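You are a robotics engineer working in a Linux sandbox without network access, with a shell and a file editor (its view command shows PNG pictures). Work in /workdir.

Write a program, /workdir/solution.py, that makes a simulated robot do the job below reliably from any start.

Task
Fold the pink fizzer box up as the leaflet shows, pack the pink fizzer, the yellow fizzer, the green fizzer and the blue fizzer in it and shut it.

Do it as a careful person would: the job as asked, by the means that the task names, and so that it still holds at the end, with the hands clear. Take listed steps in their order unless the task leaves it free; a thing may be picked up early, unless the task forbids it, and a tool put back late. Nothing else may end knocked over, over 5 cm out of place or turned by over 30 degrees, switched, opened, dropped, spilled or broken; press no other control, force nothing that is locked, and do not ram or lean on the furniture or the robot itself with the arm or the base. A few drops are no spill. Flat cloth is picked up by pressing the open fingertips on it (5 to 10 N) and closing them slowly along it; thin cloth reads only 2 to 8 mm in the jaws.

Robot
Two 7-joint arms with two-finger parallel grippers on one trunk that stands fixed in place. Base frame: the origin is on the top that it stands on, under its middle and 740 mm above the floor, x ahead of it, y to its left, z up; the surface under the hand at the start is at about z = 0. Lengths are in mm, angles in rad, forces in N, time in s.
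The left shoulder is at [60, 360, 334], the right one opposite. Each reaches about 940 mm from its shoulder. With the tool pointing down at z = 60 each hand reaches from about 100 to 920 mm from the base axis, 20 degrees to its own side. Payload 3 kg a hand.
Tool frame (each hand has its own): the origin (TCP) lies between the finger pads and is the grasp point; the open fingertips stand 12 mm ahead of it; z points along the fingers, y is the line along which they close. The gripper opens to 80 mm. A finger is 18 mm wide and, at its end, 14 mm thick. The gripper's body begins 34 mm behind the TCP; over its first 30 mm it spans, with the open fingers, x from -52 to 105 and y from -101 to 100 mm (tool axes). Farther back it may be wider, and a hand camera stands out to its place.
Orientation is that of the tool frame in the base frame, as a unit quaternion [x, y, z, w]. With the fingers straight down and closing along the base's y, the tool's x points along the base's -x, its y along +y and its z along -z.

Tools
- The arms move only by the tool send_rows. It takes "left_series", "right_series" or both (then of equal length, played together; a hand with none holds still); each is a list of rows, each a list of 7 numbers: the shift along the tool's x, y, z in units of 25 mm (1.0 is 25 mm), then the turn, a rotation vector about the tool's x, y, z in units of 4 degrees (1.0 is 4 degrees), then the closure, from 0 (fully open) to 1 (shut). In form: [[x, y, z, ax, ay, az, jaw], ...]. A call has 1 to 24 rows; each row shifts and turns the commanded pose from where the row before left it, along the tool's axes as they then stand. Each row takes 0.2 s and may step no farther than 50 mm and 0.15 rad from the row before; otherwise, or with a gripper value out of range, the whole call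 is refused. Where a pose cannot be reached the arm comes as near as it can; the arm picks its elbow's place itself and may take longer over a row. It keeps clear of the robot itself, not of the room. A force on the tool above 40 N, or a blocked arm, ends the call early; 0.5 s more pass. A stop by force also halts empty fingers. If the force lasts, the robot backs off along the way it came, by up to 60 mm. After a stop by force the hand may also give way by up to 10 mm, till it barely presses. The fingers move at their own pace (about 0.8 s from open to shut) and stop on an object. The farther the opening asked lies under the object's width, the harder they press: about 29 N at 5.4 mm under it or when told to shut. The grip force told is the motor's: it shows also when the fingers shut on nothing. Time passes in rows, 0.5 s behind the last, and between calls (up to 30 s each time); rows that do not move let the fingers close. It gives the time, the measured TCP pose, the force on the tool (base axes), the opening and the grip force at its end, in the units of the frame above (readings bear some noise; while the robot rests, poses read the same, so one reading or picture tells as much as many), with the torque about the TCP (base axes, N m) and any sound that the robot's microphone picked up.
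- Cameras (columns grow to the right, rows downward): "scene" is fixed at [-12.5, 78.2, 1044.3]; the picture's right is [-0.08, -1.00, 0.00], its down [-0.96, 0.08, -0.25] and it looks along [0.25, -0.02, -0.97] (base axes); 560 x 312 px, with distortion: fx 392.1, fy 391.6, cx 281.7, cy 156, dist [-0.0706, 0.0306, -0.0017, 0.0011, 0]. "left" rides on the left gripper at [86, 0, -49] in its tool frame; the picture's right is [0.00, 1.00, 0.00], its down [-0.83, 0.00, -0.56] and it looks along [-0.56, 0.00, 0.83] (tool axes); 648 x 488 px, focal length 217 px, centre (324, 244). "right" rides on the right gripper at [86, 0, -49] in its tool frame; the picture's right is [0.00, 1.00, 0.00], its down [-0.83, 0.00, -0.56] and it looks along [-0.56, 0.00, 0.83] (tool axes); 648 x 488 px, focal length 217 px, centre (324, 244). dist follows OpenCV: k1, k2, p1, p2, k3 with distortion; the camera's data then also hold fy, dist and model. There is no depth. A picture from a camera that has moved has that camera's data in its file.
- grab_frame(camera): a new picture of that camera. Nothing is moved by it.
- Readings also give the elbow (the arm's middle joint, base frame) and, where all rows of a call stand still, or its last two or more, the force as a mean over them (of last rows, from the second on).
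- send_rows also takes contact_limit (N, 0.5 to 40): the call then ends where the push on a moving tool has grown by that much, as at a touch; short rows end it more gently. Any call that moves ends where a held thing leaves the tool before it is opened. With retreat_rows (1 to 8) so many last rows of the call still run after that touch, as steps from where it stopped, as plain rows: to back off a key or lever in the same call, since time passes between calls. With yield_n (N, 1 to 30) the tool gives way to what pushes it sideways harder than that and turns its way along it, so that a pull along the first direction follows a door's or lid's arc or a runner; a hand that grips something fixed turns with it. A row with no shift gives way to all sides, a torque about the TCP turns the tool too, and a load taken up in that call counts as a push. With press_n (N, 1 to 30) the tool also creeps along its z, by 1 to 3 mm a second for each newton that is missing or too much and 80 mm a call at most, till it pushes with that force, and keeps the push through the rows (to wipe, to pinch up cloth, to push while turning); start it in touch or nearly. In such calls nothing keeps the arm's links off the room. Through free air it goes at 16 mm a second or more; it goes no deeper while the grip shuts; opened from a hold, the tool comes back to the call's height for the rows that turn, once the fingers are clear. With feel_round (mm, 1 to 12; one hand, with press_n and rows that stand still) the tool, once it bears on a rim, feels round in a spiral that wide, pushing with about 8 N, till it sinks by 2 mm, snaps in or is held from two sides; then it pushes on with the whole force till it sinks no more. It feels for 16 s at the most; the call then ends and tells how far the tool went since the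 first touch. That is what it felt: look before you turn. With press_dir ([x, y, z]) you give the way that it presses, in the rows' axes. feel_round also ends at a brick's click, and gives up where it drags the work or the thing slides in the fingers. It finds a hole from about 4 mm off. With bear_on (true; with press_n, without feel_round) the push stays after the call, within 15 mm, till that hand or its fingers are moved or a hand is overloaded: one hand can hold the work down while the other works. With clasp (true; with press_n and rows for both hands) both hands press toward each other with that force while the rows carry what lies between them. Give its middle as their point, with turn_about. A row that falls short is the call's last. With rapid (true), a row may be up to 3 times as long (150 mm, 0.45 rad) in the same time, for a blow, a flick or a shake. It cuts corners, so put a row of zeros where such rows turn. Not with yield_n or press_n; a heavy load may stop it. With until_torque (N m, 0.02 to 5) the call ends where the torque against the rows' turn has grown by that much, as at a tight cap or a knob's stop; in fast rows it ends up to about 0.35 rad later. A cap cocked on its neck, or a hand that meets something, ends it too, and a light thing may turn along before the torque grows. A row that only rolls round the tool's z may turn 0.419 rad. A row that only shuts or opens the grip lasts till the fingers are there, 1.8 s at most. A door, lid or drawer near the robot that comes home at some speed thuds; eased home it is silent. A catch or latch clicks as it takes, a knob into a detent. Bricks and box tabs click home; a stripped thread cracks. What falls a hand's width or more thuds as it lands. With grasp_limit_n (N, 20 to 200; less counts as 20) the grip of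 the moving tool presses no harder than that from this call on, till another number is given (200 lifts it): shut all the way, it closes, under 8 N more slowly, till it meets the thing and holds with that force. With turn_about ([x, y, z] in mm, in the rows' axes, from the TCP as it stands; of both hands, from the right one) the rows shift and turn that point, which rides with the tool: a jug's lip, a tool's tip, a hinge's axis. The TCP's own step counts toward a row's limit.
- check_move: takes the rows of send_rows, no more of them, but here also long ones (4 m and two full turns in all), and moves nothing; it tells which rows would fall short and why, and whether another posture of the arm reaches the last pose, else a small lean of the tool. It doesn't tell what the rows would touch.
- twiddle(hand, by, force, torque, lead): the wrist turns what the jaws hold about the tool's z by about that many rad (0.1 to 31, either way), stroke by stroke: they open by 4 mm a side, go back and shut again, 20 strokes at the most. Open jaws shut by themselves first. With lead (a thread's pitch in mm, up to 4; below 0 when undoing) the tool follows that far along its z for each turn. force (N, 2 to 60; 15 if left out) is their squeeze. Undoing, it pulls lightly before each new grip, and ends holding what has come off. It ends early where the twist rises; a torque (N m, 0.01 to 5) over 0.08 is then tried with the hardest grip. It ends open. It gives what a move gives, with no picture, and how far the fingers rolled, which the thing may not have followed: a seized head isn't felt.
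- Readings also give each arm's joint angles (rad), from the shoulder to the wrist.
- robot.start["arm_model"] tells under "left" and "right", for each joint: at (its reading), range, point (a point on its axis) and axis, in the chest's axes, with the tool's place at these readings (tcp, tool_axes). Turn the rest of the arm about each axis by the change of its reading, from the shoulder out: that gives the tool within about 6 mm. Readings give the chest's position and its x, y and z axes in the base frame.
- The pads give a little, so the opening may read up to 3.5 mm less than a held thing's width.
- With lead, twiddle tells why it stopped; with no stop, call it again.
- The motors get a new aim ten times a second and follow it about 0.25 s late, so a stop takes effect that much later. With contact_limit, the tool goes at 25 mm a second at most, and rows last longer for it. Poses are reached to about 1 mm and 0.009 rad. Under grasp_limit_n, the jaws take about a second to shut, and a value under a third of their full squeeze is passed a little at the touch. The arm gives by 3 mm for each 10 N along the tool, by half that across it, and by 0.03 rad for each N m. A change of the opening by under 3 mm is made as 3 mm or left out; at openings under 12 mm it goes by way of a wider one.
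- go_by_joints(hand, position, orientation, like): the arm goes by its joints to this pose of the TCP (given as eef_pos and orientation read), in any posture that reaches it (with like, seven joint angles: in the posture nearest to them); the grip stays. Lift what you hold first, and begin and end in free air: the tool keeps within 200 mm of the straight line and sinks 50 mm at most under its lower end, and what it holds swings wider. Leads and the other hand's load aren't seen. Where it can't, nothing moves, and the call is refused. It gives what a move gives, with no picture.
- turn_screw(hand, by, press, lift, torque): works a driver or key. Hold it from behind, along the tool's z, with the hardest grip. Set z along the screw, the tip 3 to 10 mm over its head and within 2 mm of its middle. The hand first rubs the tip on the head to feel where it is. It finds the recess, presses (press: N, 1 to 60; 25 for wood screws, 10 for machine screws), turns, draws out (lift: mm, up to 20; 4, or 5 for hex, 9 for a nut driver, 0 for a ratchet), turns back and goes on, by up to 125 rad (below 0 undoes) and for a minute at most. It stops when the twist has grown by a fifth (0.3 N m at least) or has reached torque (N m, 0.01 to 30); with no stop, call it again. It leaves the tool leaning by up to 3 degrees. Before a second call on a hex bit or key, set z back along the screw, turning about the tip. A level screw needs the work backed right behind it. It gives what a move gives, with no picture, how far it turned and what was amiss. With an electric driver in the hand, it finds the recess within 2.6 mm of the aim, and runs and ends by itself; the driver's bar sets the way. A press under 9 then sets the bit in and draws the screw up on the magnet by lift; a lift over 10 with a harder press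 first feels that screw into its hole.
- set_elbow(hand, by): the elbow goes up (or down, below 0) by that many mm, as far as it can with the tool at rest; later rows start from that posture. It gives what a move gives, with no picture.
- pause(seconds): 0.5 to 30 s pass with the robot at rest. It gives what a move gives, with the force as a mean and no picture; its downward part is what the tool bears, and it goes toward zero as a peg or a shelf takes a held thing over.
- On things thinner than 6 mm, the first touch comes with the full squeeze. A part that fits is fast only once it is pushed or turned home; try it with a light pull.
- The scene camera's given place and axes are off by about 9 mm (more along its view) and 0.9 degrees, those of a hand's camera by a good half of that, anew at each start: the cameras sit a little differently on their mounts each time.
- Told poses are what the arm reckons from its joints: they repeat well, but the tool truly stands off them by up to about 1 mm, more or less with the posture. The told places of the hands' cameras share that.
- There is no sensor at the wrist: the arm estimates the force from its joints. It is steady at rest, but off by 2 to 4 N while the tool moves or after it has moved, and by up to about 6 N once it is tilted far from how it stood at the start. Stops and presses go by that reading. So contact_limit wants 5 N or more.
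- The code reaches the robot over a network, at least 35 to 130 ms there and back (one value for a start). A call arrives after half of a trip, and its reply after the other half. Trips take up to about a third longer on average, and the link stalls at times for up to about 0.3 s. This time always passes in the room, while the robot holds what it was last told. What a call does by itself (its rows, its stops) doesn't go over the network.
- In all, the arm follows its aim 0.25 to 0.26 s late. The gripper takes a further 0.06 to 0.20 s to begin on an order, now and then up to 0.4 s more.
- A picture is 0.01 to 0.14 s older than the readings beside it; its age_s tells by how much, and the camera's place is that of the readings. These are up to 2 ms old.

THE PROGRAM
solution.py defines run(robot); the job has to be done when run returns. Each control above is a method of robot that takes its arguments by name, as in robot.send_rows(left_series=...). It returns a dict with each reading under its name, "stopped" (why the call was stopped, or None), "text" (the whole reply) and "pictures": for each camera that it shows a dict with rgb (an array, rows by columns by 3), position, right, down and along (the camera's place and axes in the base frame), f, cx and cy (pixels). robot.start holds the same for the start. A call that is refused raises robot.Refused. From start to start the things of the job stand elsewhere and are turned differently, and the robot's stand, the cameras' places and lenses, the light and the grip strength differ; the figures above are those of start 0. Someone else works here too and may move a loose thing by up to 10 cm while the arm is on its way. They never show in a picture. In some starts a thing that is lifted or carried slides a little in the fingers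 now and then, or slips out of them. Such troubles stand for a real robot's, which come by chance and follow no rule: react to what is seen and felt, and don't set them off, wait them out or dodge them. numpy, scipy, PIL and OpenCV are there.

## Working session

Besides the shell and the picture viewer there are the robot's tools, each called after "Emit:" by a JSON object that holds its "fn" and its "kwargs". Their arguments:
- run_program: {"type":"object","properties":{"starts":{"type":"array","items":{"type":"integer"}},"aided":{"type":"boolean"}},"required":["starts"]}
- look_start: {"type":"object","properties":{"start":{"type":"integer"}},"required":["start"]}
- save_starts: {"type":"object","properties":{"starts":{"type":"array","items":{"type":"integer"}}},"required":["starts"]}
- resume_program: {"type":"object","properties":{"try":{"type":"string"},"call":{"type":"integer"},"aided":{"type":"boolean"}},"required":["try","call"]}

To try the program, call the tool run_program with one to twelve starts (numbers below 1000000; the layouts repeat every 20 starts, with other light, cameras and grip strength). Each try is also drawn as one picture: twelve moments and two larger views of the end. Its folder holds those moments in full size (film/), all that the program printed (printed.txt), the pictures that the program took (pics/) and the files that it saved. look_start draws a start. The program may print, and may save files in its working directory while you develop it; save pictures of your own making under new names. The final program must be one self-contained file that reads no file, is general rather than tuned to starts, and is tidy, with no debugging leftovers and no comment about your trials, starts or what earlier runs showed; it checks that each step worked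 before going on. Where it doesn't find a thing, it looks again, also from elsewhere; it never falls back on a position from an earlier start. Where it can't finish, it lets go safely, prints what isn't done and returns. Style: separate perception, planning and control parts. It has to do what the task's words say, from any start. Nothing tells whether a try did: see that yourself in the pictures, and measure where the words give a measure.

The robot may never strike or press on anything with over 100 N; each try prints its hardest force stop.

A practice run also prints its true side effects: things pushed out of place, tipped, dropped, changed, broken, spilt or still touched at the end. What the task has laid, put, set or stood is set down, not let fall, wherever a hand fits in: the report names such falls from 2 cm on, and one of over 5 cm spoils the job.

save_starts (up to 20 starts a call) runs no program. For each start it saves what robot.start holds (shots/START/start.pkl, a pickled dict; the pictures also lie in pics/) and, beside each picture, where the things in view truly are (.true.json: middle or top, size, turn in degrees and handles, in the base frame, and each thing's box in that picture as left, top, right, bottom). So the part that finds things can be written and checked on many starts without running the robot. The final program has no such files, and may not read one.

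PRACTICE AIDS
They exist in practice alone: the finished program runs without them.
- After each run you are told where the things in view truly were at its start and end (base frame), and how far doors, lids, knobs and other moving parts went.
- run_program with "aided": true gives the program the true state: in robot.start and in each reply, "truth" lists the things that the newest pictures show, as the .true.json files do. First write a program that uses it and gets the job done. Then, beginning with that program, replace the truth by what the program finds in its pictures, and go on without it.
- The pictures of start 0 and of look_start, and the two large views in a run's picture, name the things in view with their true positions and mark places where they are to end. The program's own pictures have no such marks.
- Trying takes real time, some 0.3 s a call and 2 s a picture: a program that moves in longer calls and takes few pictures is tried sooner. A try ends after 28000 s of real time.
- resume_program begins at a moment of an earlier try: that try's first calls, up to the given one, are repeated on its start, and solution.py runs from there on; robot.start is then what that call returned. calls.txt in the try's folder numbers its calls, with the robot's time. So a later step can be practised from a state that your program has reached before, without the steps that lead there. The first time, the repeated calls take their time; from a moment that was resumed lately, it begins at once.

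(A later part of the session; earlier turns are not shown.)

View /workdir/w/a.png

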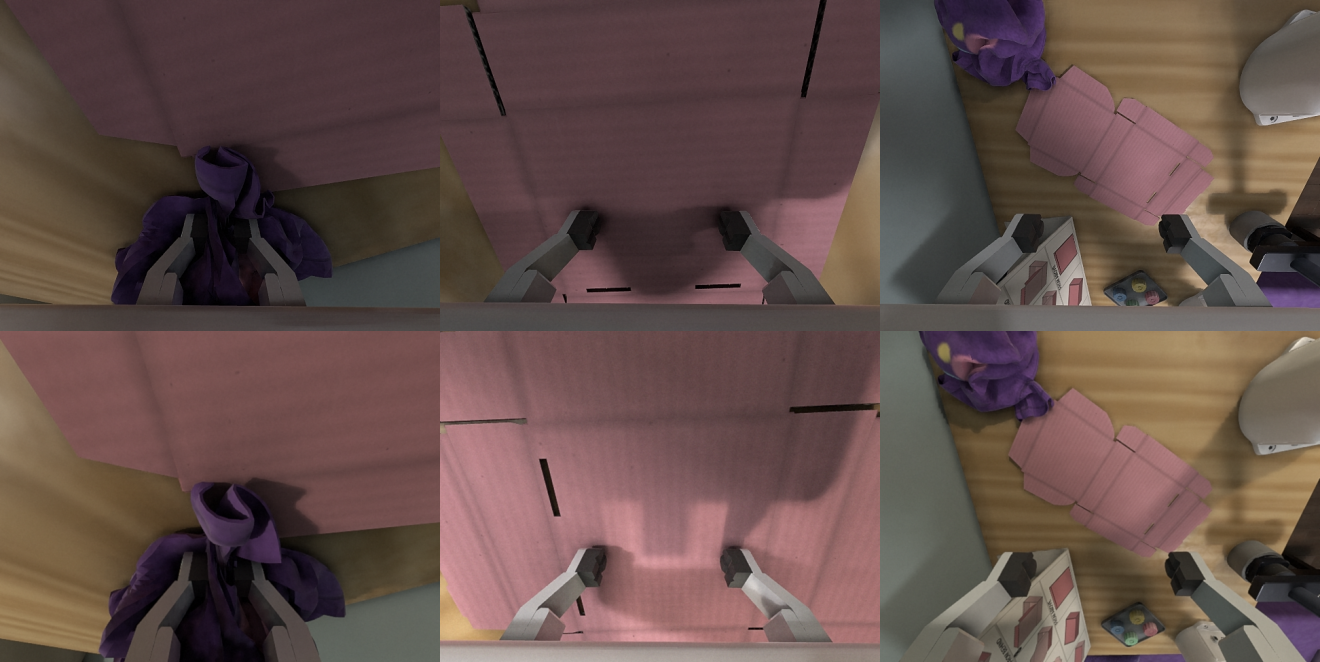

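```bash
cd /workdir; ls; ls src dev; wc -l src/*; cat src/50_steps.py
```

```text
__pycache__
dev
looks.pkl
pics
runs
shots
shots.pkl
solution.py
src
src_108
src_109
start0
w
dev:
at.py
base0.py
base1.py
best.py
coll.py
dry.py
e1.py
e2.py
e3.py
e4.py
e5.py
e6.py
e7.py
e8.py
e9.py
ed.py
env.py
f0.py
f1.py
f2.py
f3.py
fail.py
fz.py
gaps.py
hf.py
hv.py
kin.py
kin0.py
lay.py
lg
lgs
maps.py
mk
mont.py
ops1.py
ops2.py
pr.py
pre.py
pt.py
refusals.py
rs
sh.py
shim.py
shut2.py
sidemap.py
t.py
t2.py
tail.py
tr
viz.py

src:
10_geometry.py
20_perception.py
30_planning.py
40_control.py
50_steps.py
60_job.py
   355 src/10_geometry.py
   444 src/20_perception.py
   364 src/30_planning.py
   170 src/40_control.py
   667 src/50_steps.py
   201 src/60_job.py
  2201 total
# ======================================================================================
# The steps. Each tells whether it is due and what should come of it, gives the hands'
# roles and plays them. Poses are in the frame of a crease: x along the flat panel, z up.
# ======================================================================================

SETTING_TIME = 9.0      # s; a fold that is held this long springs back less


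def pad_at(x, z, roll=3.0, width=WIDE):
    """The outer finger's pad at a point, facing the crease."""
    return tool_at((x, 0, z), 90, 0, roll, width, (0, width / 2, TIP))


def back_at(x, z, roll=0.0, width=WIDE):
    """The inner finger's back at a point, facing the crease."""
    return tool_at((x, 0, z), 90, 0, roll, width, (0, -width / 2 - FINGER, TIP))


def flanks_at(x, z, lean=14.0, width=60.0):
    """The flanks of both fingertips at a point, facing the crease."""
    return tool_at((x, 0, z), 0, lean, 0, width, (-9, 0, TIP - 2.5))


def finger_at(x, y, z, lean):
    """The flank of one fingertip at a point, facing the crease; the hand is off to that side."""
    return tool_at((x, y, z), 0, lean, 0, WIDE, (-9, np.sign(y) * (WIDE + FINGER) / 2, TIP - 2.5))


def set_down(hand, pose):
    """Comes to a pose at the table from outside the blank, without scraping."""
    over = pose.moved(z=3)
    hand.go(over.moved(x=10, z=1), over, over, pose, step=3)


def pinch_at(y, pitch=0.0, width=0.0):
    """Both pads on an upright wall."""
    return tool_at((0, y, 16), 90, pitch, 0, width)


def take_wall(hand, pinch):
    """Comes down astride a leaning wall and pinches it upright."""
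    astride = pinch.moved(x=6).opened(54)
    hand.grip(astride.width)
    hand.go(astride.raised_to(75), astride, step=20)
    hand.go(pinch.opened(16), pinch.opened(16))
    hand.grip(0)
    if not 0.5 < hand.pose.width < 6:
        raise Trouble("the wall is not in the fingers")


def leave_wall(hand):
    hand.grip(24)
    hand.go(hand.aim.moved(x=6).opened(54), hand.aim.moved(x=6, z=4).opened(54), step=4)


@dataclass(eq=False)
class Uncover:
    """Pinches cloth that lies on the blank and lays it back, while the other hand holds the blank down."""

    spot: Pose      # on the cloth just beside the blank, with x toward the cloth's bulk
    title = "taking the cloth off the blank"
    PINCH, HOLD = tool_at((0, 0, 0), width=70), tool_at((0, 0, CARD), width=WIDE)

    @classmethod
    def needed(cls, box, clutter):
        cloth = box.frame.inverse().apply(clutter[clutter[:, 2] < 70]) * (1, 1, 0)
        distance = cKDTree(Box(0, 0, 0).edge_points(3)).query(cloth)[0]
        if (distance < 4).sum() < 15:
            return None
        snag = cloth[distance < 4].mean(0)
        x, y, _ = cloth[np.linalg.norm(cloth - snag, axis=1) < 110].mean(0) - snag
        return cls(on_table(*snag[:2], np.degrees(np.arctan2(y, x))) @ Pose((28, 0, 0)))

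    def outcome(self, box):
        return box

    def roles(self, box):
        return [Role(self.spot, [self.PINCH, self.PINCH.moved(x=50, z=45)], manners(leans=(0, -18, 18))),
                Role(Pose(), [self.HOLD], manners((0, 90, 180, 270), (-18, 18)))]

    def play(self, box, picker, holder):
        holder.press(self.HOLD, 20)
        picker.go(self.PINCH.moved(z=40), step=20)
        picker.touch(self.PINCH, 8)
        st('  on', picker, holder)  # DEV
        picker.go(*[picker.aim.opened(width) for width in range(60, -1, -10)])
        picker.grip(0)
        st('  pinched', picker, holder)  # DEV
        picker.drive.picture(picker.name)  # DEV
        picker.go(self.PINCH.moved(x=15, z=15), self.PINCH.moved(x=50, z=45), step=4)
        st('  pulled', picker, holder)  # DEV
        picker.drive.picture(holder.name)  # DEV
        picker.grip(60)


@dataclass(eq=False)
class Shove:
    """Slides the flat blank along a way, with one pad against a spot of its edge."""

    spot: Pose
    way: np.ndarray
    title = "shoving the blank to where the arms have room"
    SPOTS = ([(125, y, 0) for y in (-55, -15, 20, 54)] + [(123, 88, 0), (123, -92, 0)]
             + [(112, 178, 0), (112, 220, 0), (97, 243, 70), (0, 290, 90), (45, 290, 90),
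                (0, -167, -90), (45, -170, -90), (99, -128, -90)])

    @classmethod
    def choices(cls, box):
        """For each spot that lies flat, the way that the blank takes when it is pushed inward there."""
        centre, gyration, stride = np.array([0.0, 54.0, 0.0]), 145.0, 12.0
        shoves, edges = [], cKDTree(box.placed((0, 0, 0)).edge_points(2))
        for x, y, azimuth in cls.SPOTS + [(-x, y, 180 - a) for x, y, a in cls.SPOTS if x]:
            spot = on_table(x, y, azimuth)
            inward = -heading(azimuth)
            lever = np.cross(spot.p - centre, inward)[2]
            advance = stride / (1 + (lever / gyration) ** 2)
            spin = np.degrees(advance * lever / gyration**2)
            middle, way = centre, []
            for yaw in spin * np.arange(1, 23):
                middle = middle + turn(UP, yaw - spin / 2) @ inward * advance
                way.append([*(middle - turn(UP, yaw) @ centre)[:2], yaw])
            if edges.query(spot.p)[0] < 4.5:
                shoves.append(cls(spot, np.array(way)))
        return shoves

    def outcome(self, box):
        return box.slid(self.way[-1])

    @property
    def stroke(self):
        return [on_table(*place) @ self.spot @ pad_at(0, 1.0) for place in self.way]

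    def roles(self, box):
        stroke = self.stroke
        return [Role(Pose(), [self.spot @ pad_at(8, 1), stroke[len(stroke) // 2], stroke[-1]])]

    def play(self, box, hand):
        hand.go(self.spot @ pad_at(8, 14), step=25)
        hand.go(self.spot @ pad_at(6, 1.0), step=3)
        hand.skim(self.stroke, step=7)
        st('  shoved', hand)  # DEV
        hand.go(self.stroke[-1] @ Pose((0, 5, -2)))


@dataclass(eq=False)
class Drag:
    """Slides the box along a way by one of its raised sides."""

    side: str
    spot: Pose
    way: np.ndarray
    title = "dragging the box to where the arms have room"

    @classmethod
    def choices(cls, box):
        """Once the lid is raised, the hand keeps clear of it and above the fizzers."""
        offsets, z = ((-20,), 9) if box.folds["back wall"] > 20 else ((25, -25), 0)
        spots = [(f"{word} side", pinch_at(-y * side).moved(z=z)) for y in offsets for word, side in OWN_SIDE.items()]
        shifts = np.array([shift for shift in itertools.product(range(-2, 3), repeat=3)
                           if np.gcd.reduce(shift) == 1])
        shifts = shifts / np.linalg.norm(shifts, axis=1)[:, None] * (18, 18, 6)
        return [cls(side, spot, np.outer(np.arange(1, 17), shift))
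                for side, spot in spots if box.folds[side] > 50 for shift in shifts]

    def outcome(self, box):
        return box.slid(self.way[-1])

    @property
    def stroke(self):
        frame = BLANK[self.side].frame
        return [frame.inverse() @ on_table(*place) @ frame @ self.spot for place in self.way]

    def roles(self, box):
        stroke = self.stroke
        return [Role(BLANK[self.side].frame, [self.spot, stroke[len(stroke) // 2], stroke[-1]])]

    def play(self, box, hand):
        take_wall(hand, self.spot)
        hand.go(*[pose.moved(z=2) for pose in self.stroke], self.stroke[-1])
        st('  dragged', hand)  # DEV
        hand.frame = hand.frame @ self.stroke[-1] @ self.spot.inverse()
        leave_wall(hand)


class FoldAgainstStop:
    """Folds an outer panel far over, while the other hand stops the blank's opposite edge.

    Nothing fits under a flat panel. So a pad is first pushed hard against its edge and
    draws it up by friction, while the other finger keeps the rest down. That leaves the
    edge high enough for the pad to get behind it and to take it round the crease.
    """

    PUSH, BEAR = 28.0, 4.0
    FLAT, STARTED, PRISE, HALFWAY = 7.0, 12.0, 32.0, 52.0

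    def __init__(self, name, opposite, angles, *stations):
        """`angles` tells how far to fold, where the panel should then stay, and how much will do."""
        self.name, self.opposite, self.length, self.stations = name, opposite, BLANK[name].length, stations
        self.overfold, self.staying, self.enough = angles
        self.title = f"folding the {name} up"

    def outcome(self, box):
        return box.folded({self.name: self.staying if box.folds[self.opposite] >= self.STARTED else 21.0})

    def due(self, box, tries):
        folds = box.folds
        if any(folds[name] > 25 for name in CREASES if BLANK[name].parent == self.name):
            return False
        if folds[self.opposite] < self.STARTED:
            return folds[self.name] < self.STARTED
        return folds[self.name] < self.enough - 3 * max(0, tries - 2)

    def prising(self, angle, reach=0.0, level=0.0):
        """The pad against the cut edge of the panel when that is bent by `angle`."""
        roll = -np.degrees((self.length * sind(min(angle, 25)) - CARD) / (WIDE + FINGER))
        return pad_at(self.length * cosd(angle) + reach, level + self.length * sind(angle), roll)

    def folding(self, angle):
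        """The pad behind the panel's edge; it is aimed deeper by what the arms give."""
        roll = np.interp(angle, (70, 135), (5, 20))
        give = np.interp(angle, (25, 50, 125, 150), (18, 10, 7, 0))
        slope = min(90 - roll, 90) if angle < 90 - roll else angle
        x = self.length * cosd(angle) + CARD / 2 * sind(angle) - 9 * cosd(slope)
        z = self.length * sind(angle) + CARD / 2 * (1 - cosd(angle)) - 9 * sind(slope)
        return pad_at(x - give, max(z, 4), roll, 40)

    def stopping(self, box):
        """The other hand above its place, as a stop while prising, and while folding."""
        panel, opposite, fold = BLANK[self.name], BLANK[self.opposite], box.folds[self.opposite]
        if fold > 35:
            return [flanks_at(opposite.length * cosd(min(fold, 70)) + 14, 16),
                    flanks_at(4, 6.5, 4), flanks_at(4, 9)]
        span = np.linalg.norm(panel.frame.p - opposite.frame.p) + self.length + opposite.length
        edge = opposite.length * (cosd(fold) + 0.38 * sind(fold))
        place = back_at(edge + 2, -1.3 if fold < self.STARTED else 2, -1,
                        np.clip(2 * (275 - span), 16, WIDE))
        return [place.moved(x=14, z=14), place, place]

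    def drift(self, box):
        """How far a half-raised opposite panel pushes the blank away from the stop."""
        fold = box.folds[self.opposite]
        return 1.2 * max(0, BLANK[self.opposite].length * cosd(fold) - 7) * (fold > 35)

    def roles(self, box):
        above, firm, leaning = self.stopping(box)
        drift = self.drift(box)
        worker = Role(BLANK[self.name].frame, [self.folding(max(box.folds[self.name], 12)).moved(x=30 + drift),
                                               self.folding(90), self.folding(self.overfold)],
                      manners(leans=(0, -18, 18)))
        stop = Role(BLANK[self.opposite].frame, [above, leaning],
                    manners([0] if box.folds[self.opposite] > 35 else [0, 180]), hand_gap=-40)
        if box.folds[self.name] < self.FLAT:
            worker.keys[:1] = self.prising(0, 12 + drift, 2), self.prising(self.PRISE)
            worker.manners = manners()
            stop.keys.insert(1, firm)
        return [worker, stop]

    def play(self, box, worker, stop):
        above, firm, leaning = self.stopping(box)
        together({worker: [self.roles(box)[0].keys[0].moved(z=12)], stop: [above]}, step=20)
        if box.folds[self.name] < self.FLAT:
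            self.prise(worker, stop, firm, self.drift(box))
        set_down(stop, leaning)
        start = max(box.folds[self.name], 12)
        end = self.overfold if box.folds[self.opposite] >= self.STARTED else self.HALFWAY
        arc = [self.folding(angle) for angle in np.arange(end, start - 3, -7)]
        behind = self.folding(start).moved(x=26 + self.drift(box))
        worker.go(behind.moved(x=4, z=12), behind, step=4)
        worker.go(*arc[::-1], step=6)
        if end == self.overfold:
            worker.drive.wait(SETTING_TIME)
        st('  fold', worker, stop, pt=(0, 20, 12))  # DEV
        worker.go(*arc[:len(arc) // 2], arc[len(arc) // 2].moved(x=15), step=12)
        stop.go(leaning.moved(z=5), leaning.moved(z=5), above)

    def prise(self, hand, stop, place, least_drift):
        pad, risen = (0, WIDE / 2, TIP), 0.0
        for drift in least_drift + np.array([0, 2, 4]):
            set_down(stop, place)
            hand.go(self.prising(0, 9 + drift, 4), self.prising(0, 8 + drift, -1.5), step=3)
            table = level = top = hand.pose.apply(pad)[2]
            reach = -14.0
            for _ in range(6):
                hand.go(self.prising(0, reach, level - self.BEAR / STIFFNESS), step=1.5)
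                if hand.force[0] > self.PUSH - 3:
                    break
                reach -= min(8.0, 2 * (self.PUSH - hand.force[0]) / STIFFNESS)
                level -= 0.7 * (self.BEAR - hand.force[2]) / STIFFNESS
            st('  push %.0f %.1f' % (reach, level), hand, pt=pad)  # DEV
            if hand.pose.apply(pad)[0] < self.length - 35:
                raise Trouble(f"the pad slid over the {self.name}")
            for angles in (np.linspace(0, 24, 14), np.linspace(26, self.PRISE, 4)):
                with suppress(Halted):
                    hand.go(*[self.prising(angle, reach, level) for angle in angles])
                st('  up', hand, pt=pad)  # DEV
                top = hand.pose.apply(pad)[2] if hand.force[0] > self.PUSH / 2 else top
            stop.go(place.moved(z=3), step=2)
            hand.go(self.prising(self.PRISE, 8, 12), step=4)
            st('  prised')  # DEV
            risen += top - table
            if risen > 0.42 * self.length:
                return
        raise Trouble(f"the {self.name} slipped off the pad")


class FoldEar:
    """Sweeps an ear in with shut fingers, while the other hand holds the far end down.

    The hand turns with the ear. The fingers' sloping backs would tilt the side inward and
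    dig the ear's corner into the blank; their flanks don't.
    """

    stations = [(320, -160, 188)]

    def __init__(self, name, spot):
        self.name, self.title = name, f"turning the {name} in"
< truncated lines 397-431 >
...EV
        worker.go(*sweep[:10:-2])


class RaiseWall:
    """One hand lifts the box by a side, so that the other gets under the far end of a wall's strip."""

    LIFT = 31.0

    def __init__(self, name, word):
        self.name, self.side, self.title = name, f"{word} side", f"raising the {name}"
        self.front, sign = name == "front wall", 1 if word == "right" else -1
        if self.front:
            self.strip, self.end, self.aside, self.run_up = 92.0, 70.0, 52 * sign, 20.0
            self.pinch, self.stations = pinch_at(45 * sign, 8 * sign), [(325, -205, 180)]
        else:
            self.strip, self.end, self.aside, self.run_up = 181.0, 95.0, -45 * sign, 46.0
            self.pinch, self.stations = pinch_at(-10 * sign, -15 * sign), [(335, -130, 185)]

    def outcome(self, box):
        return box.folded({self.name: 31} if self.front else {self.name: 41, "lid": 8})

    def due(self, box, tries):
        return box.folds[self.name] + box.curl / 2 < 14 if self.front else box.folds[self.name] < 24

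    def under(self, angle):
        x, z = self.strip * cosd(angle) - 8, max(12, self.strip * sind(angle) - 9)
        if self.front:
            return flanks_at(x, z, 20, 10).moved(y=self.aside)
        upright = np.interp(angle, (25, 85), (0, 1))
        return finger_at(x + 9 * upright, self.aside, z + 2 - 21 * upright, 27)

    def roles(self, box):
        return [Role(BLANK[self.name].frame,
                     [self.under(0).moved(x=self.run_up), self.under(self.end / 2), self.under(self.end)]),
                Role(BLANK[self.side].frame, [self.pinch])]

    def play(self, box, worker, holder):
        take_wall(holder, self.pinch)
        ready = self.under(0).moved(x=self.run_up)
        together({holder: [self.pinch.moved(z=self.LIFT)], worker: [ready.moved(z=12)]}, step=12)
        log('  lifted', *[TRUTH.get('pink fizzer box ' + n, {}).get('centre') for n in ('inner wall', 'lid flap')])  # DEV
        worker.go(ready, self.under(0), step=5)
        arc = [self.under(angle) for angle in np.linspace(np.degrees(34 / self.strip), self.end, 14)]
        try:
            together({holder: [self.pinch], worker: arc[:1]}, step=4, contact_limit=18)
        except Halted as halt:
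            raise Trouble("the box has slid in the fingers") from halt
        worker.go(*arc)
        if not self.front:
            worker.drive.wait(SETTING_TIME)
        st('  raised', worker, holder)  # DEV
        worker.go(*[pose.moved(x=10) for pose in arc[::-1]])
        leave_wall(holder)


class RollFront:
    """Stands the front wall up, rolls the inner wall over the ears and clicks its tabs home.

    The other hand keeps one side upright, or else the ears would stand too high.
    """

    title = "rolling the front wall over"
    stations = [(342, -205, 174)]

    def __init__(self, word):
        self.side, self.sign = f"{word} side", 1 if word == "right" else -1

    def outcome(self, box):
        return box.folded({name: 90 for name in CREASES if "side" in name or "front" in name}
                          | {"wall top": 86, "inner wall": 94})

    def due(self, box, tries):
        folds = box.folds
        return folds["front wall"] < 80 or folds["wall top"] + folds["inner wall"] < 160

    @staticmethod
    def pushing(wall, curl):
        """A finger's back on the inner wall, which curls further once the front wall is upright."""
        wall, slope = min(wall, 90), wall + curl
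        x, z, _ = 43 * heading(wall) + 49.5 * heading(slope) - 13 * heading(max(slope, 75))
        return back_at(x, max(14, z + CARD / 2), 20, np.interp(wall, (45, 85), (0, 44)))

    @staticmethod
    def tucking(dip):
        """The outer pad on the front wall, the inner one on the inner wall."""
        radius, roll = np.interp(dip, (0, 30), (30, 37)), np.interp(dip, (0, 45), (15, 0))
        x = -7 - radius * cosd(dip) - CARD / 2 * sind(dip)
        width = (2 - x) / cosd(roll)
        return tool_at((x, 0, max(16, 44.5 - radius * sind(dip))), 90, 0, roll, width,
                       (0, -width / 2, TIP))

    PINCH, RIDGE = pinch_at(0).moved(x=-3.5), tool_at((-6, 0, HEIGHT), 90, width=0)
    ROCKING = [tool_at((-3.5 + 0.26 * roll, 0, 16 + 0.3 * roll), 90, 0, roll, 0) for roll in (3, 6, 9, 12, 12)]

    def roles(self, box):
        start = self.pushing(min(box.folds["front wall"], 80), box.curl)
        return [Role(BLANK["front wall"].frame @ Pose((0, -52 * self.sign, 0)),
                     [start.moved(x=16), self.tucking(15), self.tucking(45), self.PINCH],
                     manners(leans=(0, 12)) + manners([90 + 90 * self.sign], [-12])),
                Role(BLANK[self.side].frame, [pinch_at(45 * self.sign, 8 * self.sign)])]

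    def play(self, box, worker, holder):
        wall, curl = min(box.folds["front wall"], 80), box.curl
        take_wall(holder, self.roles(box)[1].keys[0])
        if curl < 95:
            start = self.pushing(wall, curl)
            worker.go(start.moved(x=16, z=10), start.moved(x=12), step=12)
            worker.go(*[self.pushing(angle, 1.2 * curl) for angle in np.linspace(wall, 180 - 1.2 * curl, 36)])
        else:
            worker.go(self.tucking(0).moved(x=8 + 43 * cosd(wall), z=2), self.tucking(0), step=5)
        st('  tipped', worker, holder)  # DEV
        worker.drive.heard = ""
        for dip in range(15, 91, 15):
            with suppress(Halted):
                worker.go(self.tucking(dip - 7), self.tucking(dip), step=3, despite=["left the tool"])
        for _ in range(3):
            self.latch(worker)
            if "click" in worker.drive.heard:
                break
        leave_wall(holder)
        worker.grip(30)
        if "click" not in worker.drive.heard:
            worker.go(self.tucking(30).moved(x=25), step=5)
            raise Trouble("the tabs did not click home")
        worker.go(self.RIDGE.moved(z=14).opened(30))
        worker.grip(0)
        worker.press(self.RIDGE, 20)
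        st('  pressed', worker)  # DEV

    def latch(self, hand):
        """Rocking outward eases the tabs along the floor to their slots; then the pads rub them down."""
        for _ in range(3):
            with suppress(Halted):
                hand.go(self.PINCH, self.PINCH, despite=["left the tool"])
                st('  tucked', hand)  # DEV
                if hand.pose.width < 10:
                    break
                hand.go(*self.ROCKING, despite=["left the tool"])
                st('  rocked', hand)  # DEV
        hand.grip(6.5)
        for _ in range(5):
            if "click" not in hand.drive.heard and hand.force[2] < 26:
                hand.go(hand.aim.moved(z=-3), step=1)
        st('  rubbed', hand)  # DEV
        hand.go(hand.pose.opened(6.5))


class Pack:
    """Takes a fizzer by its rim and sets it down in the box.

    The hand leans where it doesn't reach the fizzer otherwise; the box's floor levels it again.
    """

    SLOTS = np.array([(30, 28), (-30, 28), (30, -22), (-30, -22)])
    stations = [(320, -90, 192)]
    CARRY = 80.0

    def __init__(self, eyes, colour, grasp, slot):
        self.eyes, self.colour, self.grasp, self.slot = eyes, colour, grasp, slot
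        self.title = f"packing the {colour} fizzer"

    @classmethod
    def misplaced(cls, eyes):
        """The fizzers that lie in the box, but in the way of the lid or of those still to come."""
        places = {colour: eyes.box.frame.inverse().apply(centre)[:2]
                  for colour, centre in eyes.fizzers.items() if eyes.box.holds(centre)}
        return [colour for colour, place in places.items() if abs(place[0]) > 49 or not -39 < place[1] < 46
                or len(places) < len(COLOURS) and (abs(place - cls.SLOTS.mean(0)) < (17, 15)).any()]

    @classmethod
    def choices(cls, eyes, planner, colour, spare=0):
        """In the box the fingers stand diagonally, between the other fizzers."""
        box, others = eyes.box, [centre for name, centre in eyes.fizzers.items() if name != colour]
        walls = [point * (1, 1, part) for point in box.edge_points(6) if point[2] < 50 for part in (0.3, 0.6, 1)]
        around = np.vstack([walls, box.edge_points(6)] + [ring(centre + 6 * UP, FIZZER_RADIUS) for centre in others])
        slots = np.vstack([cls.SLOTS + outward * np.sign(cls.SLOTS) for outward in (0, 4, 8, 12)])
        x, y = slots[np.minimum(cKDTree(box.frame.inverse().apply(others)[:, :2]).query(slots)[0], 47).argmax()]
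        return [cls(eyes, colour, grasp, tool_at((x, y, CARD + 5), slant * np.sign(x) - 90, width=0))
                for grasp in plan_grasps(planner, eyes.fizzers[colour], around, eyes.tray_rim, spare)
                for slant in (-38, 38)[:1 + (y < 0)]]

    def outcome(self, box):
        return box

    def keys(self, box):
        """The way leads well past the shoulder and in over the front wall, clear of the raised lid."""
        place, lifted = box.frame @ self.slot, self.grasp.raised_to(self.CARRY).opened(0)
        x, y, _ = box.frame.inverse().apply(lifted.p)
        ahead = lifted.moved(*box.frame.R[:, 1] * -max(y, 0) * (abs(x) > 80))
        ahead = ahead.moved(x=max(0, 310 - ahead.p[0]) * (abs(ahead.p[1]) > 380))
        over = place.raised_to(self.CARRY)
        return [self.grasp, lifted, ahead, ahead.toward(over, 0.4), over, place]

    def roles(self, box):
        return [Role(box.frame.inverse(), [key.raised_to(60) for key in self.keys(box)], manners([0]))]

    def play(self, box, hand):
        _, *carry, place = self.keys(box)
        origin = self.pick(hand)
        try:
            hand.go(*carry, step=20)
            hand.go(place.moved(z=24), step=12)
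            st('  over', hand)  # DEV
            if hand.touch(place.moved(z=-9)) > 16:
                hand.touch(place, 12)
            st('  set', hand)  # DEV
            if hand.pose.p[2] > place.p[2] + 12 or not self.in_fingers(hand):
                raise Trouble(f"the {self.colour} fizzer did not get to the box's floor")
        except Trouble:
            if self.in_fingers(hand):
                with suppress(Halted):
                    hand.go(hand.aim.raised_to(self.CARRY), *carry[1::-1], origin.moved(z=24), step=20)
                hand.touch(hand.aim.moved(z=TIP - hand.aim.p[2]))
                self.release(hand)
            raise
        self.release(hand)

    @staticmethod
    def in_fingers(hand):
        return abs(hand.pose.width - 2 * FIZZER_RADIUS) < 10

    def pick(self, hand):
        """Looks again from close by, and grips the fizzer. Returns where."""
        self.eyes.unsure.add(self.colour)
        self.eyes.sight([self.eyes.view(hand.name, hand.drive.picture(hand.name))], self.colour)
        shift = (self.eyes.fizzers[self.colour] - self.grasp.p)[:2]
        if self.colour in self.eyes.unsure or np.linalg.norm(shift) > 12:
            raise Trouble(f"the {self.colour} fizzer is no longer where it was")
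        self.eyes.unsure.add(self.colour)
        grasp = self.grasp.moved(*shift)
        hand.go(grasp.moved(z=28), step=20)
        if hand.touch(grasp, 12) > 7:
            raise Trouble(f"the fingers did not get down beside the {self.colour} fizzer")
        hand.go(grasp.raised_to(hand.pose.p[2] + 0.5))
        st('  down', hand)  # DEV
        hand.grip(0)
        st('  gripped', hand)  # DEV
        if not self.in_fingers(hand):
            hand.grip(grasp.width)
            raise Trouble(f"the {self.colour} fizzer is not in the fingers")
        return hand.aim

    def release(self, hand):
        self.eyes.fizzers[self.colour] = hand.pose.p
        hand.go(hand.pose.opened(0))
        hand.grip(51)
        hand.go(hand.aim.raised_to(self.CARRY), step=10)


class Shut:
    """One hand brings the lid over from behind; the other holds the box, then tucks the flap in.

    It is the flap, springing against the inner wall, that keeps the lid shut.
    """

    title = "shutting the lid"
    stations = [(310, -90, 195)]

    def __init__(self, word):
        self.sign = 1 if word == "right" else -1

    def outcome(self, box):
        return box.folded({"back wall": 87, "lid": 93, "lid flap": 86, "left lid wing": 93, "right lid wing": 93})

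    def due(self, box, tries):
        return box.folds["back wall"] + box.folds["lid"] < 174

    @staticmethod
    def pushing(slope):
        """A finger's back on the outside of the lid."""
        wall, radius = min(slope - 8, 90), np.interp(slope, (50, 95, 140), (130, 104, 96))
        return back_at(43 * cosd(wall) + radius * cosd(slope) + CARD / 2 * sind(slope),
                       43 * sind(wall) + radius * sind(slope) + CARD / 2 * (1 - cosd(slope)), 30)

    @staticmethod
    def cupping(gape, squeeze=0.0):
        """One pad behind the back wall, the other finger on the lid."""
        return pad_at(CARD / 2 - squeeze, 36, gape + 6.5)

    def guiding(self, x, z):
        return finger_at(x, 52 * self.sign, z, 32)

    def roles(self, box):
        slope = min(box.folds["back wall"] + box.folds["lid"], 140)
        return [Role(BLANK["back wall"].frame @ Pose((0, -52 * self.sign, 0)),
                     [self.pushing(slope - 8).moved(x=25), self.pushing(110), self.cupping(24),
                      self.cupping(0)]),
                Role(BLANK["front wall"].frame, [self.guiding(-16, 56), self.guiding(30, 105)],
                     manners([0]), hand_gap=-60)]

    def play(self, box, closer, guide):
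        slope = min(box.folds["back wall"] + box.folds["lid"], 140)
        guide.press(self.guiding(-16, 56), 16)
        st('  held', guide)  # DEV
        closer.go(*[self.pushing(angle) for angle in np.arange(slope - 8, 141, 4)], step=20)
        closer.drive.picture(closer.name)  # DEV
        st('  over', closer, guide)  # DEV
        guide.go(self.guiding(-16, 62), self.guiding(38, 64), self.guiding(38, 108), step=14)
        closer.go(self.pushing(146), self.cupping(32, -14), self.cupping(24, -9), self.cupping(22), step=6)
        st('  cupped', closer, guide)  # DEV
        together({guide: [self.guiding(6, 100), self.guiding(-2, 78), self.guiding(-14, 69)],
                  closer: [self.cupping(22), self.cupping(22), self.cupping(21, 3)]}, step=6)
        st('  flap', closer, guide)  # DEV
        together({guide: [self.guiding(-15, 62)], closer: [self.cupping(17, 4)]}, step=2)
        st('  flap', closer, guide)  # DEV
        together({guide: [self.guiding(-14, 58)], closer: [self.cupping(11, 4)]}, step=1.5)
        st('  flap', closer, guide)  # DEV
        together({guide: [self.guiding(10, 60)], closer: [self.cupping(10)]}, step=4)
        st('  in', closer, guide)  # DEV
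        guide.go(self.guiding(10, 34), self.guiding(1.5, 34), step=8)
        for gape in (5, 0, -4):
            closer.go(self.cupping(gape, 3), step=1.5)
            st('  gape%d' % gape, closer, guide)  # DEV
        closer.drive.wait(SETTING_TIME)
        together({guide: [self.guiding(20, 40)], closer: [self.cupping(4, -8).moved(z=15)]}, step=3)
        st('  free', closer, guide)  # DEV
```

```bash
cd /workdir; cat src/60_job.py; cat src/40_control.py
```

```text
# ======================================================================================
# The job
# ======================================================================================

RAISE_LID = [RaiseWall("back wall", word) for word in HANDS]
SHUT = [Shut(word) for word in HANDS]
# The stages in the leaflet's order. Within a stage, a group comes after the groups before it.
FOLDING = {
    "the sides are not folded up":
        [[FoldAgainstStop(f"{word} side", f"{OTHER[word]} side", (148, 81, 72), (320, -188, 176), (320, -180, 2))
          for word in HANDS]],
    "the ears are not turned in": [FoldEar.choices()],
    "the front wall is not latched":
        [[RaiseWall("front wall", word) for word in HANDS], [RollFront(word) for word in HANDS]],
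    "the lid's wings and flap are not folded":
        [[FoldAgainstStop(f"{word} lid wing", f"{OTHER[word]} lid wing", (161, 88, 87), (322, 0, 175))
          for word in HANDS] + [FoldAgainstStop("lid flap", "front wall", (96, 62, 40), (345, -60, 190))]],
}
MOST_TRIES, MOST_MOVES = 7, 40


class Job:
    def __init__(self, robot):
        self.drive, self.planner, self.eyes = Drive(robot), Planner(robot.start), Eyes()
        self.tries, self.set_down, self.false_alarm = Counter(), set(), False

    def travel(self, goals):
        """Takes the arms through free air to `goals`, by another route where one is refused."""
        barred = []
        for _ in range(8):
            moves, gap = self.planner.route(self.drive.postures(), goals, barred)
            if gap < -8:
                self.climb(dict.fromkeys(HANDS, 30.0))
                barred = []
                continue
            try:
                for hand, pose, posture in moves:
                    self.drive.by_joints(hand, pose, posture)
                return
            except Halted:
                barred.append(pose)
        raise Trouble("there is no clear way for the arms")

    def climb(self, rises):
        shifts = self.planner.way_up(self.drive.postures(), rises)
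        paths = {hand: [self.drive.aims[hand].moved(*shifts[hand]).opened(WIDE)] for hand in HANDS}
        try:
            self.drive.move(paths, step=30)
        except Halted:
            for hand in HANDS:
                with suppress(Halted):
                    self.drive.move({hand: paths[hand]}, step=30)

    def let_go(self):
        """Opens the fingers wherever they may be pinching the card."""
        aims = self.drive.aims
        with suppress(Halted):
            self.drive.move({hand: [aim.opened(max(aim.width, 30))] for hand, aim in aims.items()})

    def rise(self):
        """Takes the hands straight up out of the box, then apart to the travel height."""
        aims = self.drive.aims
        if min(aim.p[2] for aim in aims.values()) < 70:
            with suppress(Halted):
                self.drive.move({hand: [aims[hand].raised_to(75)] for hand in HANDS}, step=25)
        for _ in range(3):
            rises = {hand: max(0, TRAVEL_HEIGHT - aims[hand].p[2]) for hand in HANDS}
            if max(rises.values()) > 15:
                self.climb(rises)

    def views_from(self, poses):
        self.travel({hand: (pose, self.planner.easy_posture(hand, pose)) for hand, pose in poses.items()})
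        return [self.eyes.view(hand, self.drive.picture(hand)) for hand in HANDS]

    def survey(self):
        """Looks the table over from several sides, and from farther out if something is missing."""
        with suppress(Halted):
            self.drive.move({hand: [self.drive.aims[hand].raised_to(350)] for hand in HANDS})
        views = [view for poses in SURVEY for view in self.views_from(poses)]
        for poses in (WATCH, ASIDE, AWAY):
            views += self.views_from(poses)
            if self.eyes.survey(views):
                self.planner.set_obstacles(self.eyes.obstacles)
                return
        raise Trouble("the flat box, the leaflet and the four fizzers were not all found")

    def look(self, expected, fizzers):
        """Finds the box again, and the fizzers if asked; from elsewhere too where that isn't sure."""
        self.rise()
        views, found = [], False
        for poses in (WATCH, *SURVEY, ASIDE, AWAY):
            views += self.views_from(poses)
            if not found:
                box, sureness = self.eyes.find_box(views, expected)
                seen(box, sureness)  # DEV
                found = sureness > (0.88 if len(views) < 8 else 0.65)
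                if found:
                    self.eyes.move_box(box)
            if found and (not fizzers or self.eyes.find_fizzers(views)):
                self.planner.set_obstacles(self.eyes.obstacles)
                return
        raise Trouble(f"{'a fizzer' if found else 'the box'} was not found again")

    def attempt(self, step):
        """Brings the hands to a step, plays it unless the box has been moved, and looks at what came of it."""
        box, roles = self.eyes.box, step.roles(self.eyes.box)
        cast = self.planner.cast(box.frame, roles) or self.planner.cast(box.frame, roles, -0.7)
        expected, alarm = box, False
        if not cast:
            raise Trouble(f"the arms have no room for {step.title}")
        log('==', step.title, step.way[-1] if hasattr(step, 'way') else '', *[c.hand[0] + mn(c.manner) for c in cast])  # DEV
        try:
            self.travel(goals_of(cast))
            hands = [Hand(self.drive, course.hand, box.frame @ role.frame, course.manner)
                     for course, role in zip(cast, roles)]
            together({hand: [role.keys[0].raised_to(90)] for hand, role in zip(hands, roles)}, step=25)
            jq(self)  # DEV
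            if isinstance(step, Pack):
                self.set_down.discard(step.colour)
            elif not self.false_alarm:
                alarm = not self.eyes.box_has_stayed([self.eyes.view(hand.name, self.drive.picture(hand.name))
                                                      for hand in hands])
            if not alarm:
                expected = step.outcome(box)
                step.play(box, *hands)
            if isinstance(step, Pack):
                self.set_down.add(step.colour)
        except Trouble as trouble:
            print(f"While {step.title}: {trouble}")
            log('   TROUBLE', str(trouble)[:60])  # DEV
            if re.search("out of reach|blocked|no clear way", str(trouble)):
                self.planner.failed += [course for course in cast[:len(roles)]
                                        if f"{OTHER[course.hand]} hand" not in str(trouble)]
            self.let_go()
        self.look(expected, isinstance(step, Pack) or step in RAISE_LID)
        self.false_alarm = alarm and apart(box.place, self.eyes.box.place) < 4

    def uncover(self):
        """Frees the blank of cloth that it would otherwise drag along."""
        for _ in range(3):
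            step, obstacles = Uncover.needed(self.eyes.box, self.eyes.fixed), self.eyes.obstacles
            if not step:
                return
            cloth = np.linalg.norm(obstacles - self.eyes.box.frame.apply(step.spot.p), axis=1) < 170
            self.planner.set_obstacles(obstacles[~cloth])
            self.attempt(step)
            self.survey()

    def work_off(self, due_steps):
        """Does steps, sliding the box to where there is room for them, until none is due."""
        for _ in range(MOST_MOVES):
            steps = due_steps()
            if not steps:
                return
            step = plan_move(self.planner, self.eyes.box, steps, (Drag, Shove))
            self.tries[step.title] += step in steps
            if self.tries[step.title] > MOST_TRIES:
                break
            self.attempt(step)
        raise Trouble(f"{step.title} did not work")

    def first_due(self, groups):
        due = [[step for step in group if step.due(self.eyes.box, self.tries[step.title])] for group in groups]
        return next(filter(None, due), [])

    def due_packing(self):
        """A fizzer in the box comes first if it is in the way or was not set down there."""
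        inside = [colour for colour in COLOURS if self.eyes.box.holds(self.eyes.fizzers[colour])]
        for colour in inside:
            if colour not in self.set_down or colour in Pack.misplaced(self.eyes):
                steps = Pack.choices(self.eyes, self.planner, colour)
                if steps and self.tries[steps[0].title] < MOST_TRIES - 2:
                    return steps
        waiting = [colour for colour in COLOURS if colour not in inside]
        for spare, colour in itertools.product((0, -0.7), waiting):
            steps = Pack.choices(self.eyes, self.planner, colour, spare)
            if steps:
                return steps
        if waiting:
            raise Trouble(f"no hand gets at the {waiting[0]} fizzer")
        return []


def run(robot):
    job = Job(robot)
    stages = {lack: partial(job.first_due, groups) for lack, groups in FOLDING.items()}
    stages["the fizzers are not all packed"] = lambda: job.first_due([RAISE_LID]) or job.due_packing()
    stages["the lid is not shut"] = partial(job.first_due, [RAISE_LID, SHUT])
    try:
        resume(job, stages)  # DEV
        job.survey()
        job.uncover()
        for lack in list(stages):
            job.work_off(stages[lack])
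            del stages[lack]
        print("The box is folded, packed and shut.")
    except Trouble as trouble:
        job.let_go()
        job.rise()
        print(f"Stopped, because {trouble}. Not done: {'; '.join(stages)}.")
        log('GIVE UP', trouble)  # DEV
# ======================================================================================
# Control: the two hands, driven by poses
# ======================================================================================

STIFFNESS = 2.6     # N for each mm by which a hand is aimed into what it touches


class Halted(Trouble):
    """A move ended early."""


def row_between(start, goal):
    """The row that takes a hand from one aim to the next."""
    return np.r_[(goal.p - start.p) @ start.R / 25, np.degrees(spin_between(start, goal)) @ start.R / 4,
                 np.clip(1 - goal.width / WIDE, 0, 1)].tolist()


class Drive:
    """Turns poses in the base frame into the robot's calls and keeps its readings."""

    def __init__(self, robot):
        self.robot, self.reading, self.heard = robot, robot.start, ""
        self.aims = {hand: self.pose(hand) for hand in HANDS}

    def pose(self, hand):
        return Pose(self.reading[f"{hand}_eef_pos"],
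                    Rotation.from_quat(self.reading[f"{hand}_orientation"]).as_matrix(),
                    self.reading[f"{hand}_width"])

    def force(self, hand):
        return np.array(self.reading[f"{hand}_ft_force"])

    def postures(self):
        return {hand: np.array(self.reading[f"{hand}_joint angles"]) for hand in HANDS}

    def picture(self, camera):
        return self.robot.grab_frame(camera=camera)["pictures"][camera]

    def move(self, paths, step=40.0, despite=("blocked",), **options):
        """Takes each hand through its poses, `step` mm a row, and goes on `despite` some stops."""
        aims, restarts = self._subdivide(paths, step), 0
        while aims:
            batch, done = [dict(self.aims)] + aims[:24], 24
            self.aims.update(batch[-1])
            try:
                self._call(self.robot.send_rows, **options,
                           **{f"{hand}_series": [row_between(a[hand], b[hand]) for a, b in zip(batch, batch[1:])]
                              for hand in paths})
            except Halted as halt:
                row, restarts = re.match(r"stopped in row (\d+)", str(halt)), restarts + 1
                if not row or restarts > 5 or not any(words in str(halt) for words in despite):
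                    raise
                done = int(row[1]) - 1
            aims = self._subdivide({hand: [aim[hand] for aim in aims[done:]] for hand in paths}, step)

    def _subdivide(self, paths, step):
        """The hands' aims row by row; they keep in step with each other."""
        aims = [self.aims]
        for goals in zip(*paths.values()):
            legs = [(hand, aims[-1][hand], goal) for hand, goal in zip(paths, goals)]
            count = int(np.ceil(max(max(np.linalg.norm(goal.p - start.p) / step,
                                        np.linalg.norm(spin_between(start, goal)) / 0.13, 1)
                                    for _, start, goal in legs) - 1e-6))
            for part in np.arange(1, count + 1) / count:
                aims.append({hand: start.toward(goal, part) for hand, start, goal in legs})
        return aims[1:]

    def by_joints(self, hand, pose, posture):
        if abs(self.postures()[hand] - posture).max() > 0.02:
            self.aims[hand] = pose.opened(self.aims[hand].width)
            self._call(self.robot.go_by_joints, hand=hand, position=pose.p.tolist(),
                       orientation=Rotation.from_matrix(pose.R).as_quat().tolist(),
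                       like=posture.tolist())

    def wait(self, seconds):
        self._call(self.robot.pause, seconds=seconds)

    def _call(self, control, **arguments):
        try:
            self.reading = control(**arguments)
            self.heard += self.reading["text"]
            reason = self.reading["stopped"]
            reason = next((line for line in self.reading["text"].splitlines() if "out of reach" in line), reason)
        except self.robot.Refused as refusal:
            reason = f"refused: {refusal}"
        for hand in HANDS:
            self.aims[hand] = (self.pose(hand) if reason else self._true_aim(hand)).opened(self.aims[hand].width)
        if reason:
            raise Halted(reason)

    def _true_aim(self, hand):
        """The robot cuts rows short to keep its hands apart. That shows as a lag that no force explains."""
        aim, pose, force = self.aims[hand], self.pose(hand), self.force(hand)
        load = np.linalg.norm(force)
        if (np.linalg.norm(pose.p - aim.p) < 2.5 + load / 2
                and np.degrees(np.linalg.norm(spin_between(pose, aim))) < 2 + load / 5):
            return aim
        log('   resync', hand, pose.p - aim.p, force, '%.1f' % np.degrees(np.linalg.norm(spin_between(pose, aim))))  # DEV
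        return pose.moved(*-force * (1 - 3 / max(load, 3)) / STIFFNESS)


@dataclass(eq=False)
class Hand:
    """A hand as a step sees it: in the frame of its role, whatever the manner in which it is held."""

    drive: Drive
    name: str
    frame: Pose
    manner: Pose

    def outward(self, pose):
        return held(self.frame @ pose, self.manner)

    def inward(self, pose):
        return held(self.frame.inverse() @ pose, self.manner.inverse())

    @property
    def aim(self):
        return self.inward(self.drive.aims[self.name])

    @property
    def pose(self):
        return self.inward(self.drive.pose(self.name))

    @property
    def force(self):
        return self.frame.R.T @ self.drive.force(self.name)

    def go(self, *poses, **options):
        together({self: poses}, **options)

    def grip(self, width):
        self.go(self.aim.opened(width))

    def skim(self, poses, **options):
        """Goes through poses just above the table, and a little higher if a finger catches on it."""
        try:
            self.go(*poses, **options)
        except Halted as halt:
            if "force" not in str(halt):
                raise
            reached = np.argmin([np.linalg.norm(pose.p - self.pose.p) for pose in poses])
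            self.go(self.aim.moved(z=2), *[pose.moved(z=1) for pose in poses[reached:]], **options)

    def touch(self, pose, force=6):
        """Goes down toward a pose until something bears the hand. Returns the height that is left."""
        try:
            self.go(pose, step=2, contact_limit=force)
        except Halted as halt:
            if "left the tool" in str(halt):
                raise
        return self.pose.p[2] - pose.p[2]

    def press(self, pose, force):
        """Comes down to a pose in touch and bears on it."""
        self.go(pose.moved(z=14), step=25)
        idle = self.force[2]
        self.go(pose.moved(z=-0.6 * force / STIFFNESS), step=3)
        missing = force - (self.force[2] - idle)
        if missing > 0.85 * force:
            raise Trouble("the hand found nothing to bear on")
        self.go(self.aim.moved(z=-missing / STIFFNESS), step=2)


def together(paths, **options):
    drive = next(iter(paths)).drive
    drive.move({hand.name: [hand.outward(pose) for pose in poses]
                for hand, poses in paths.items()}, **options)
```

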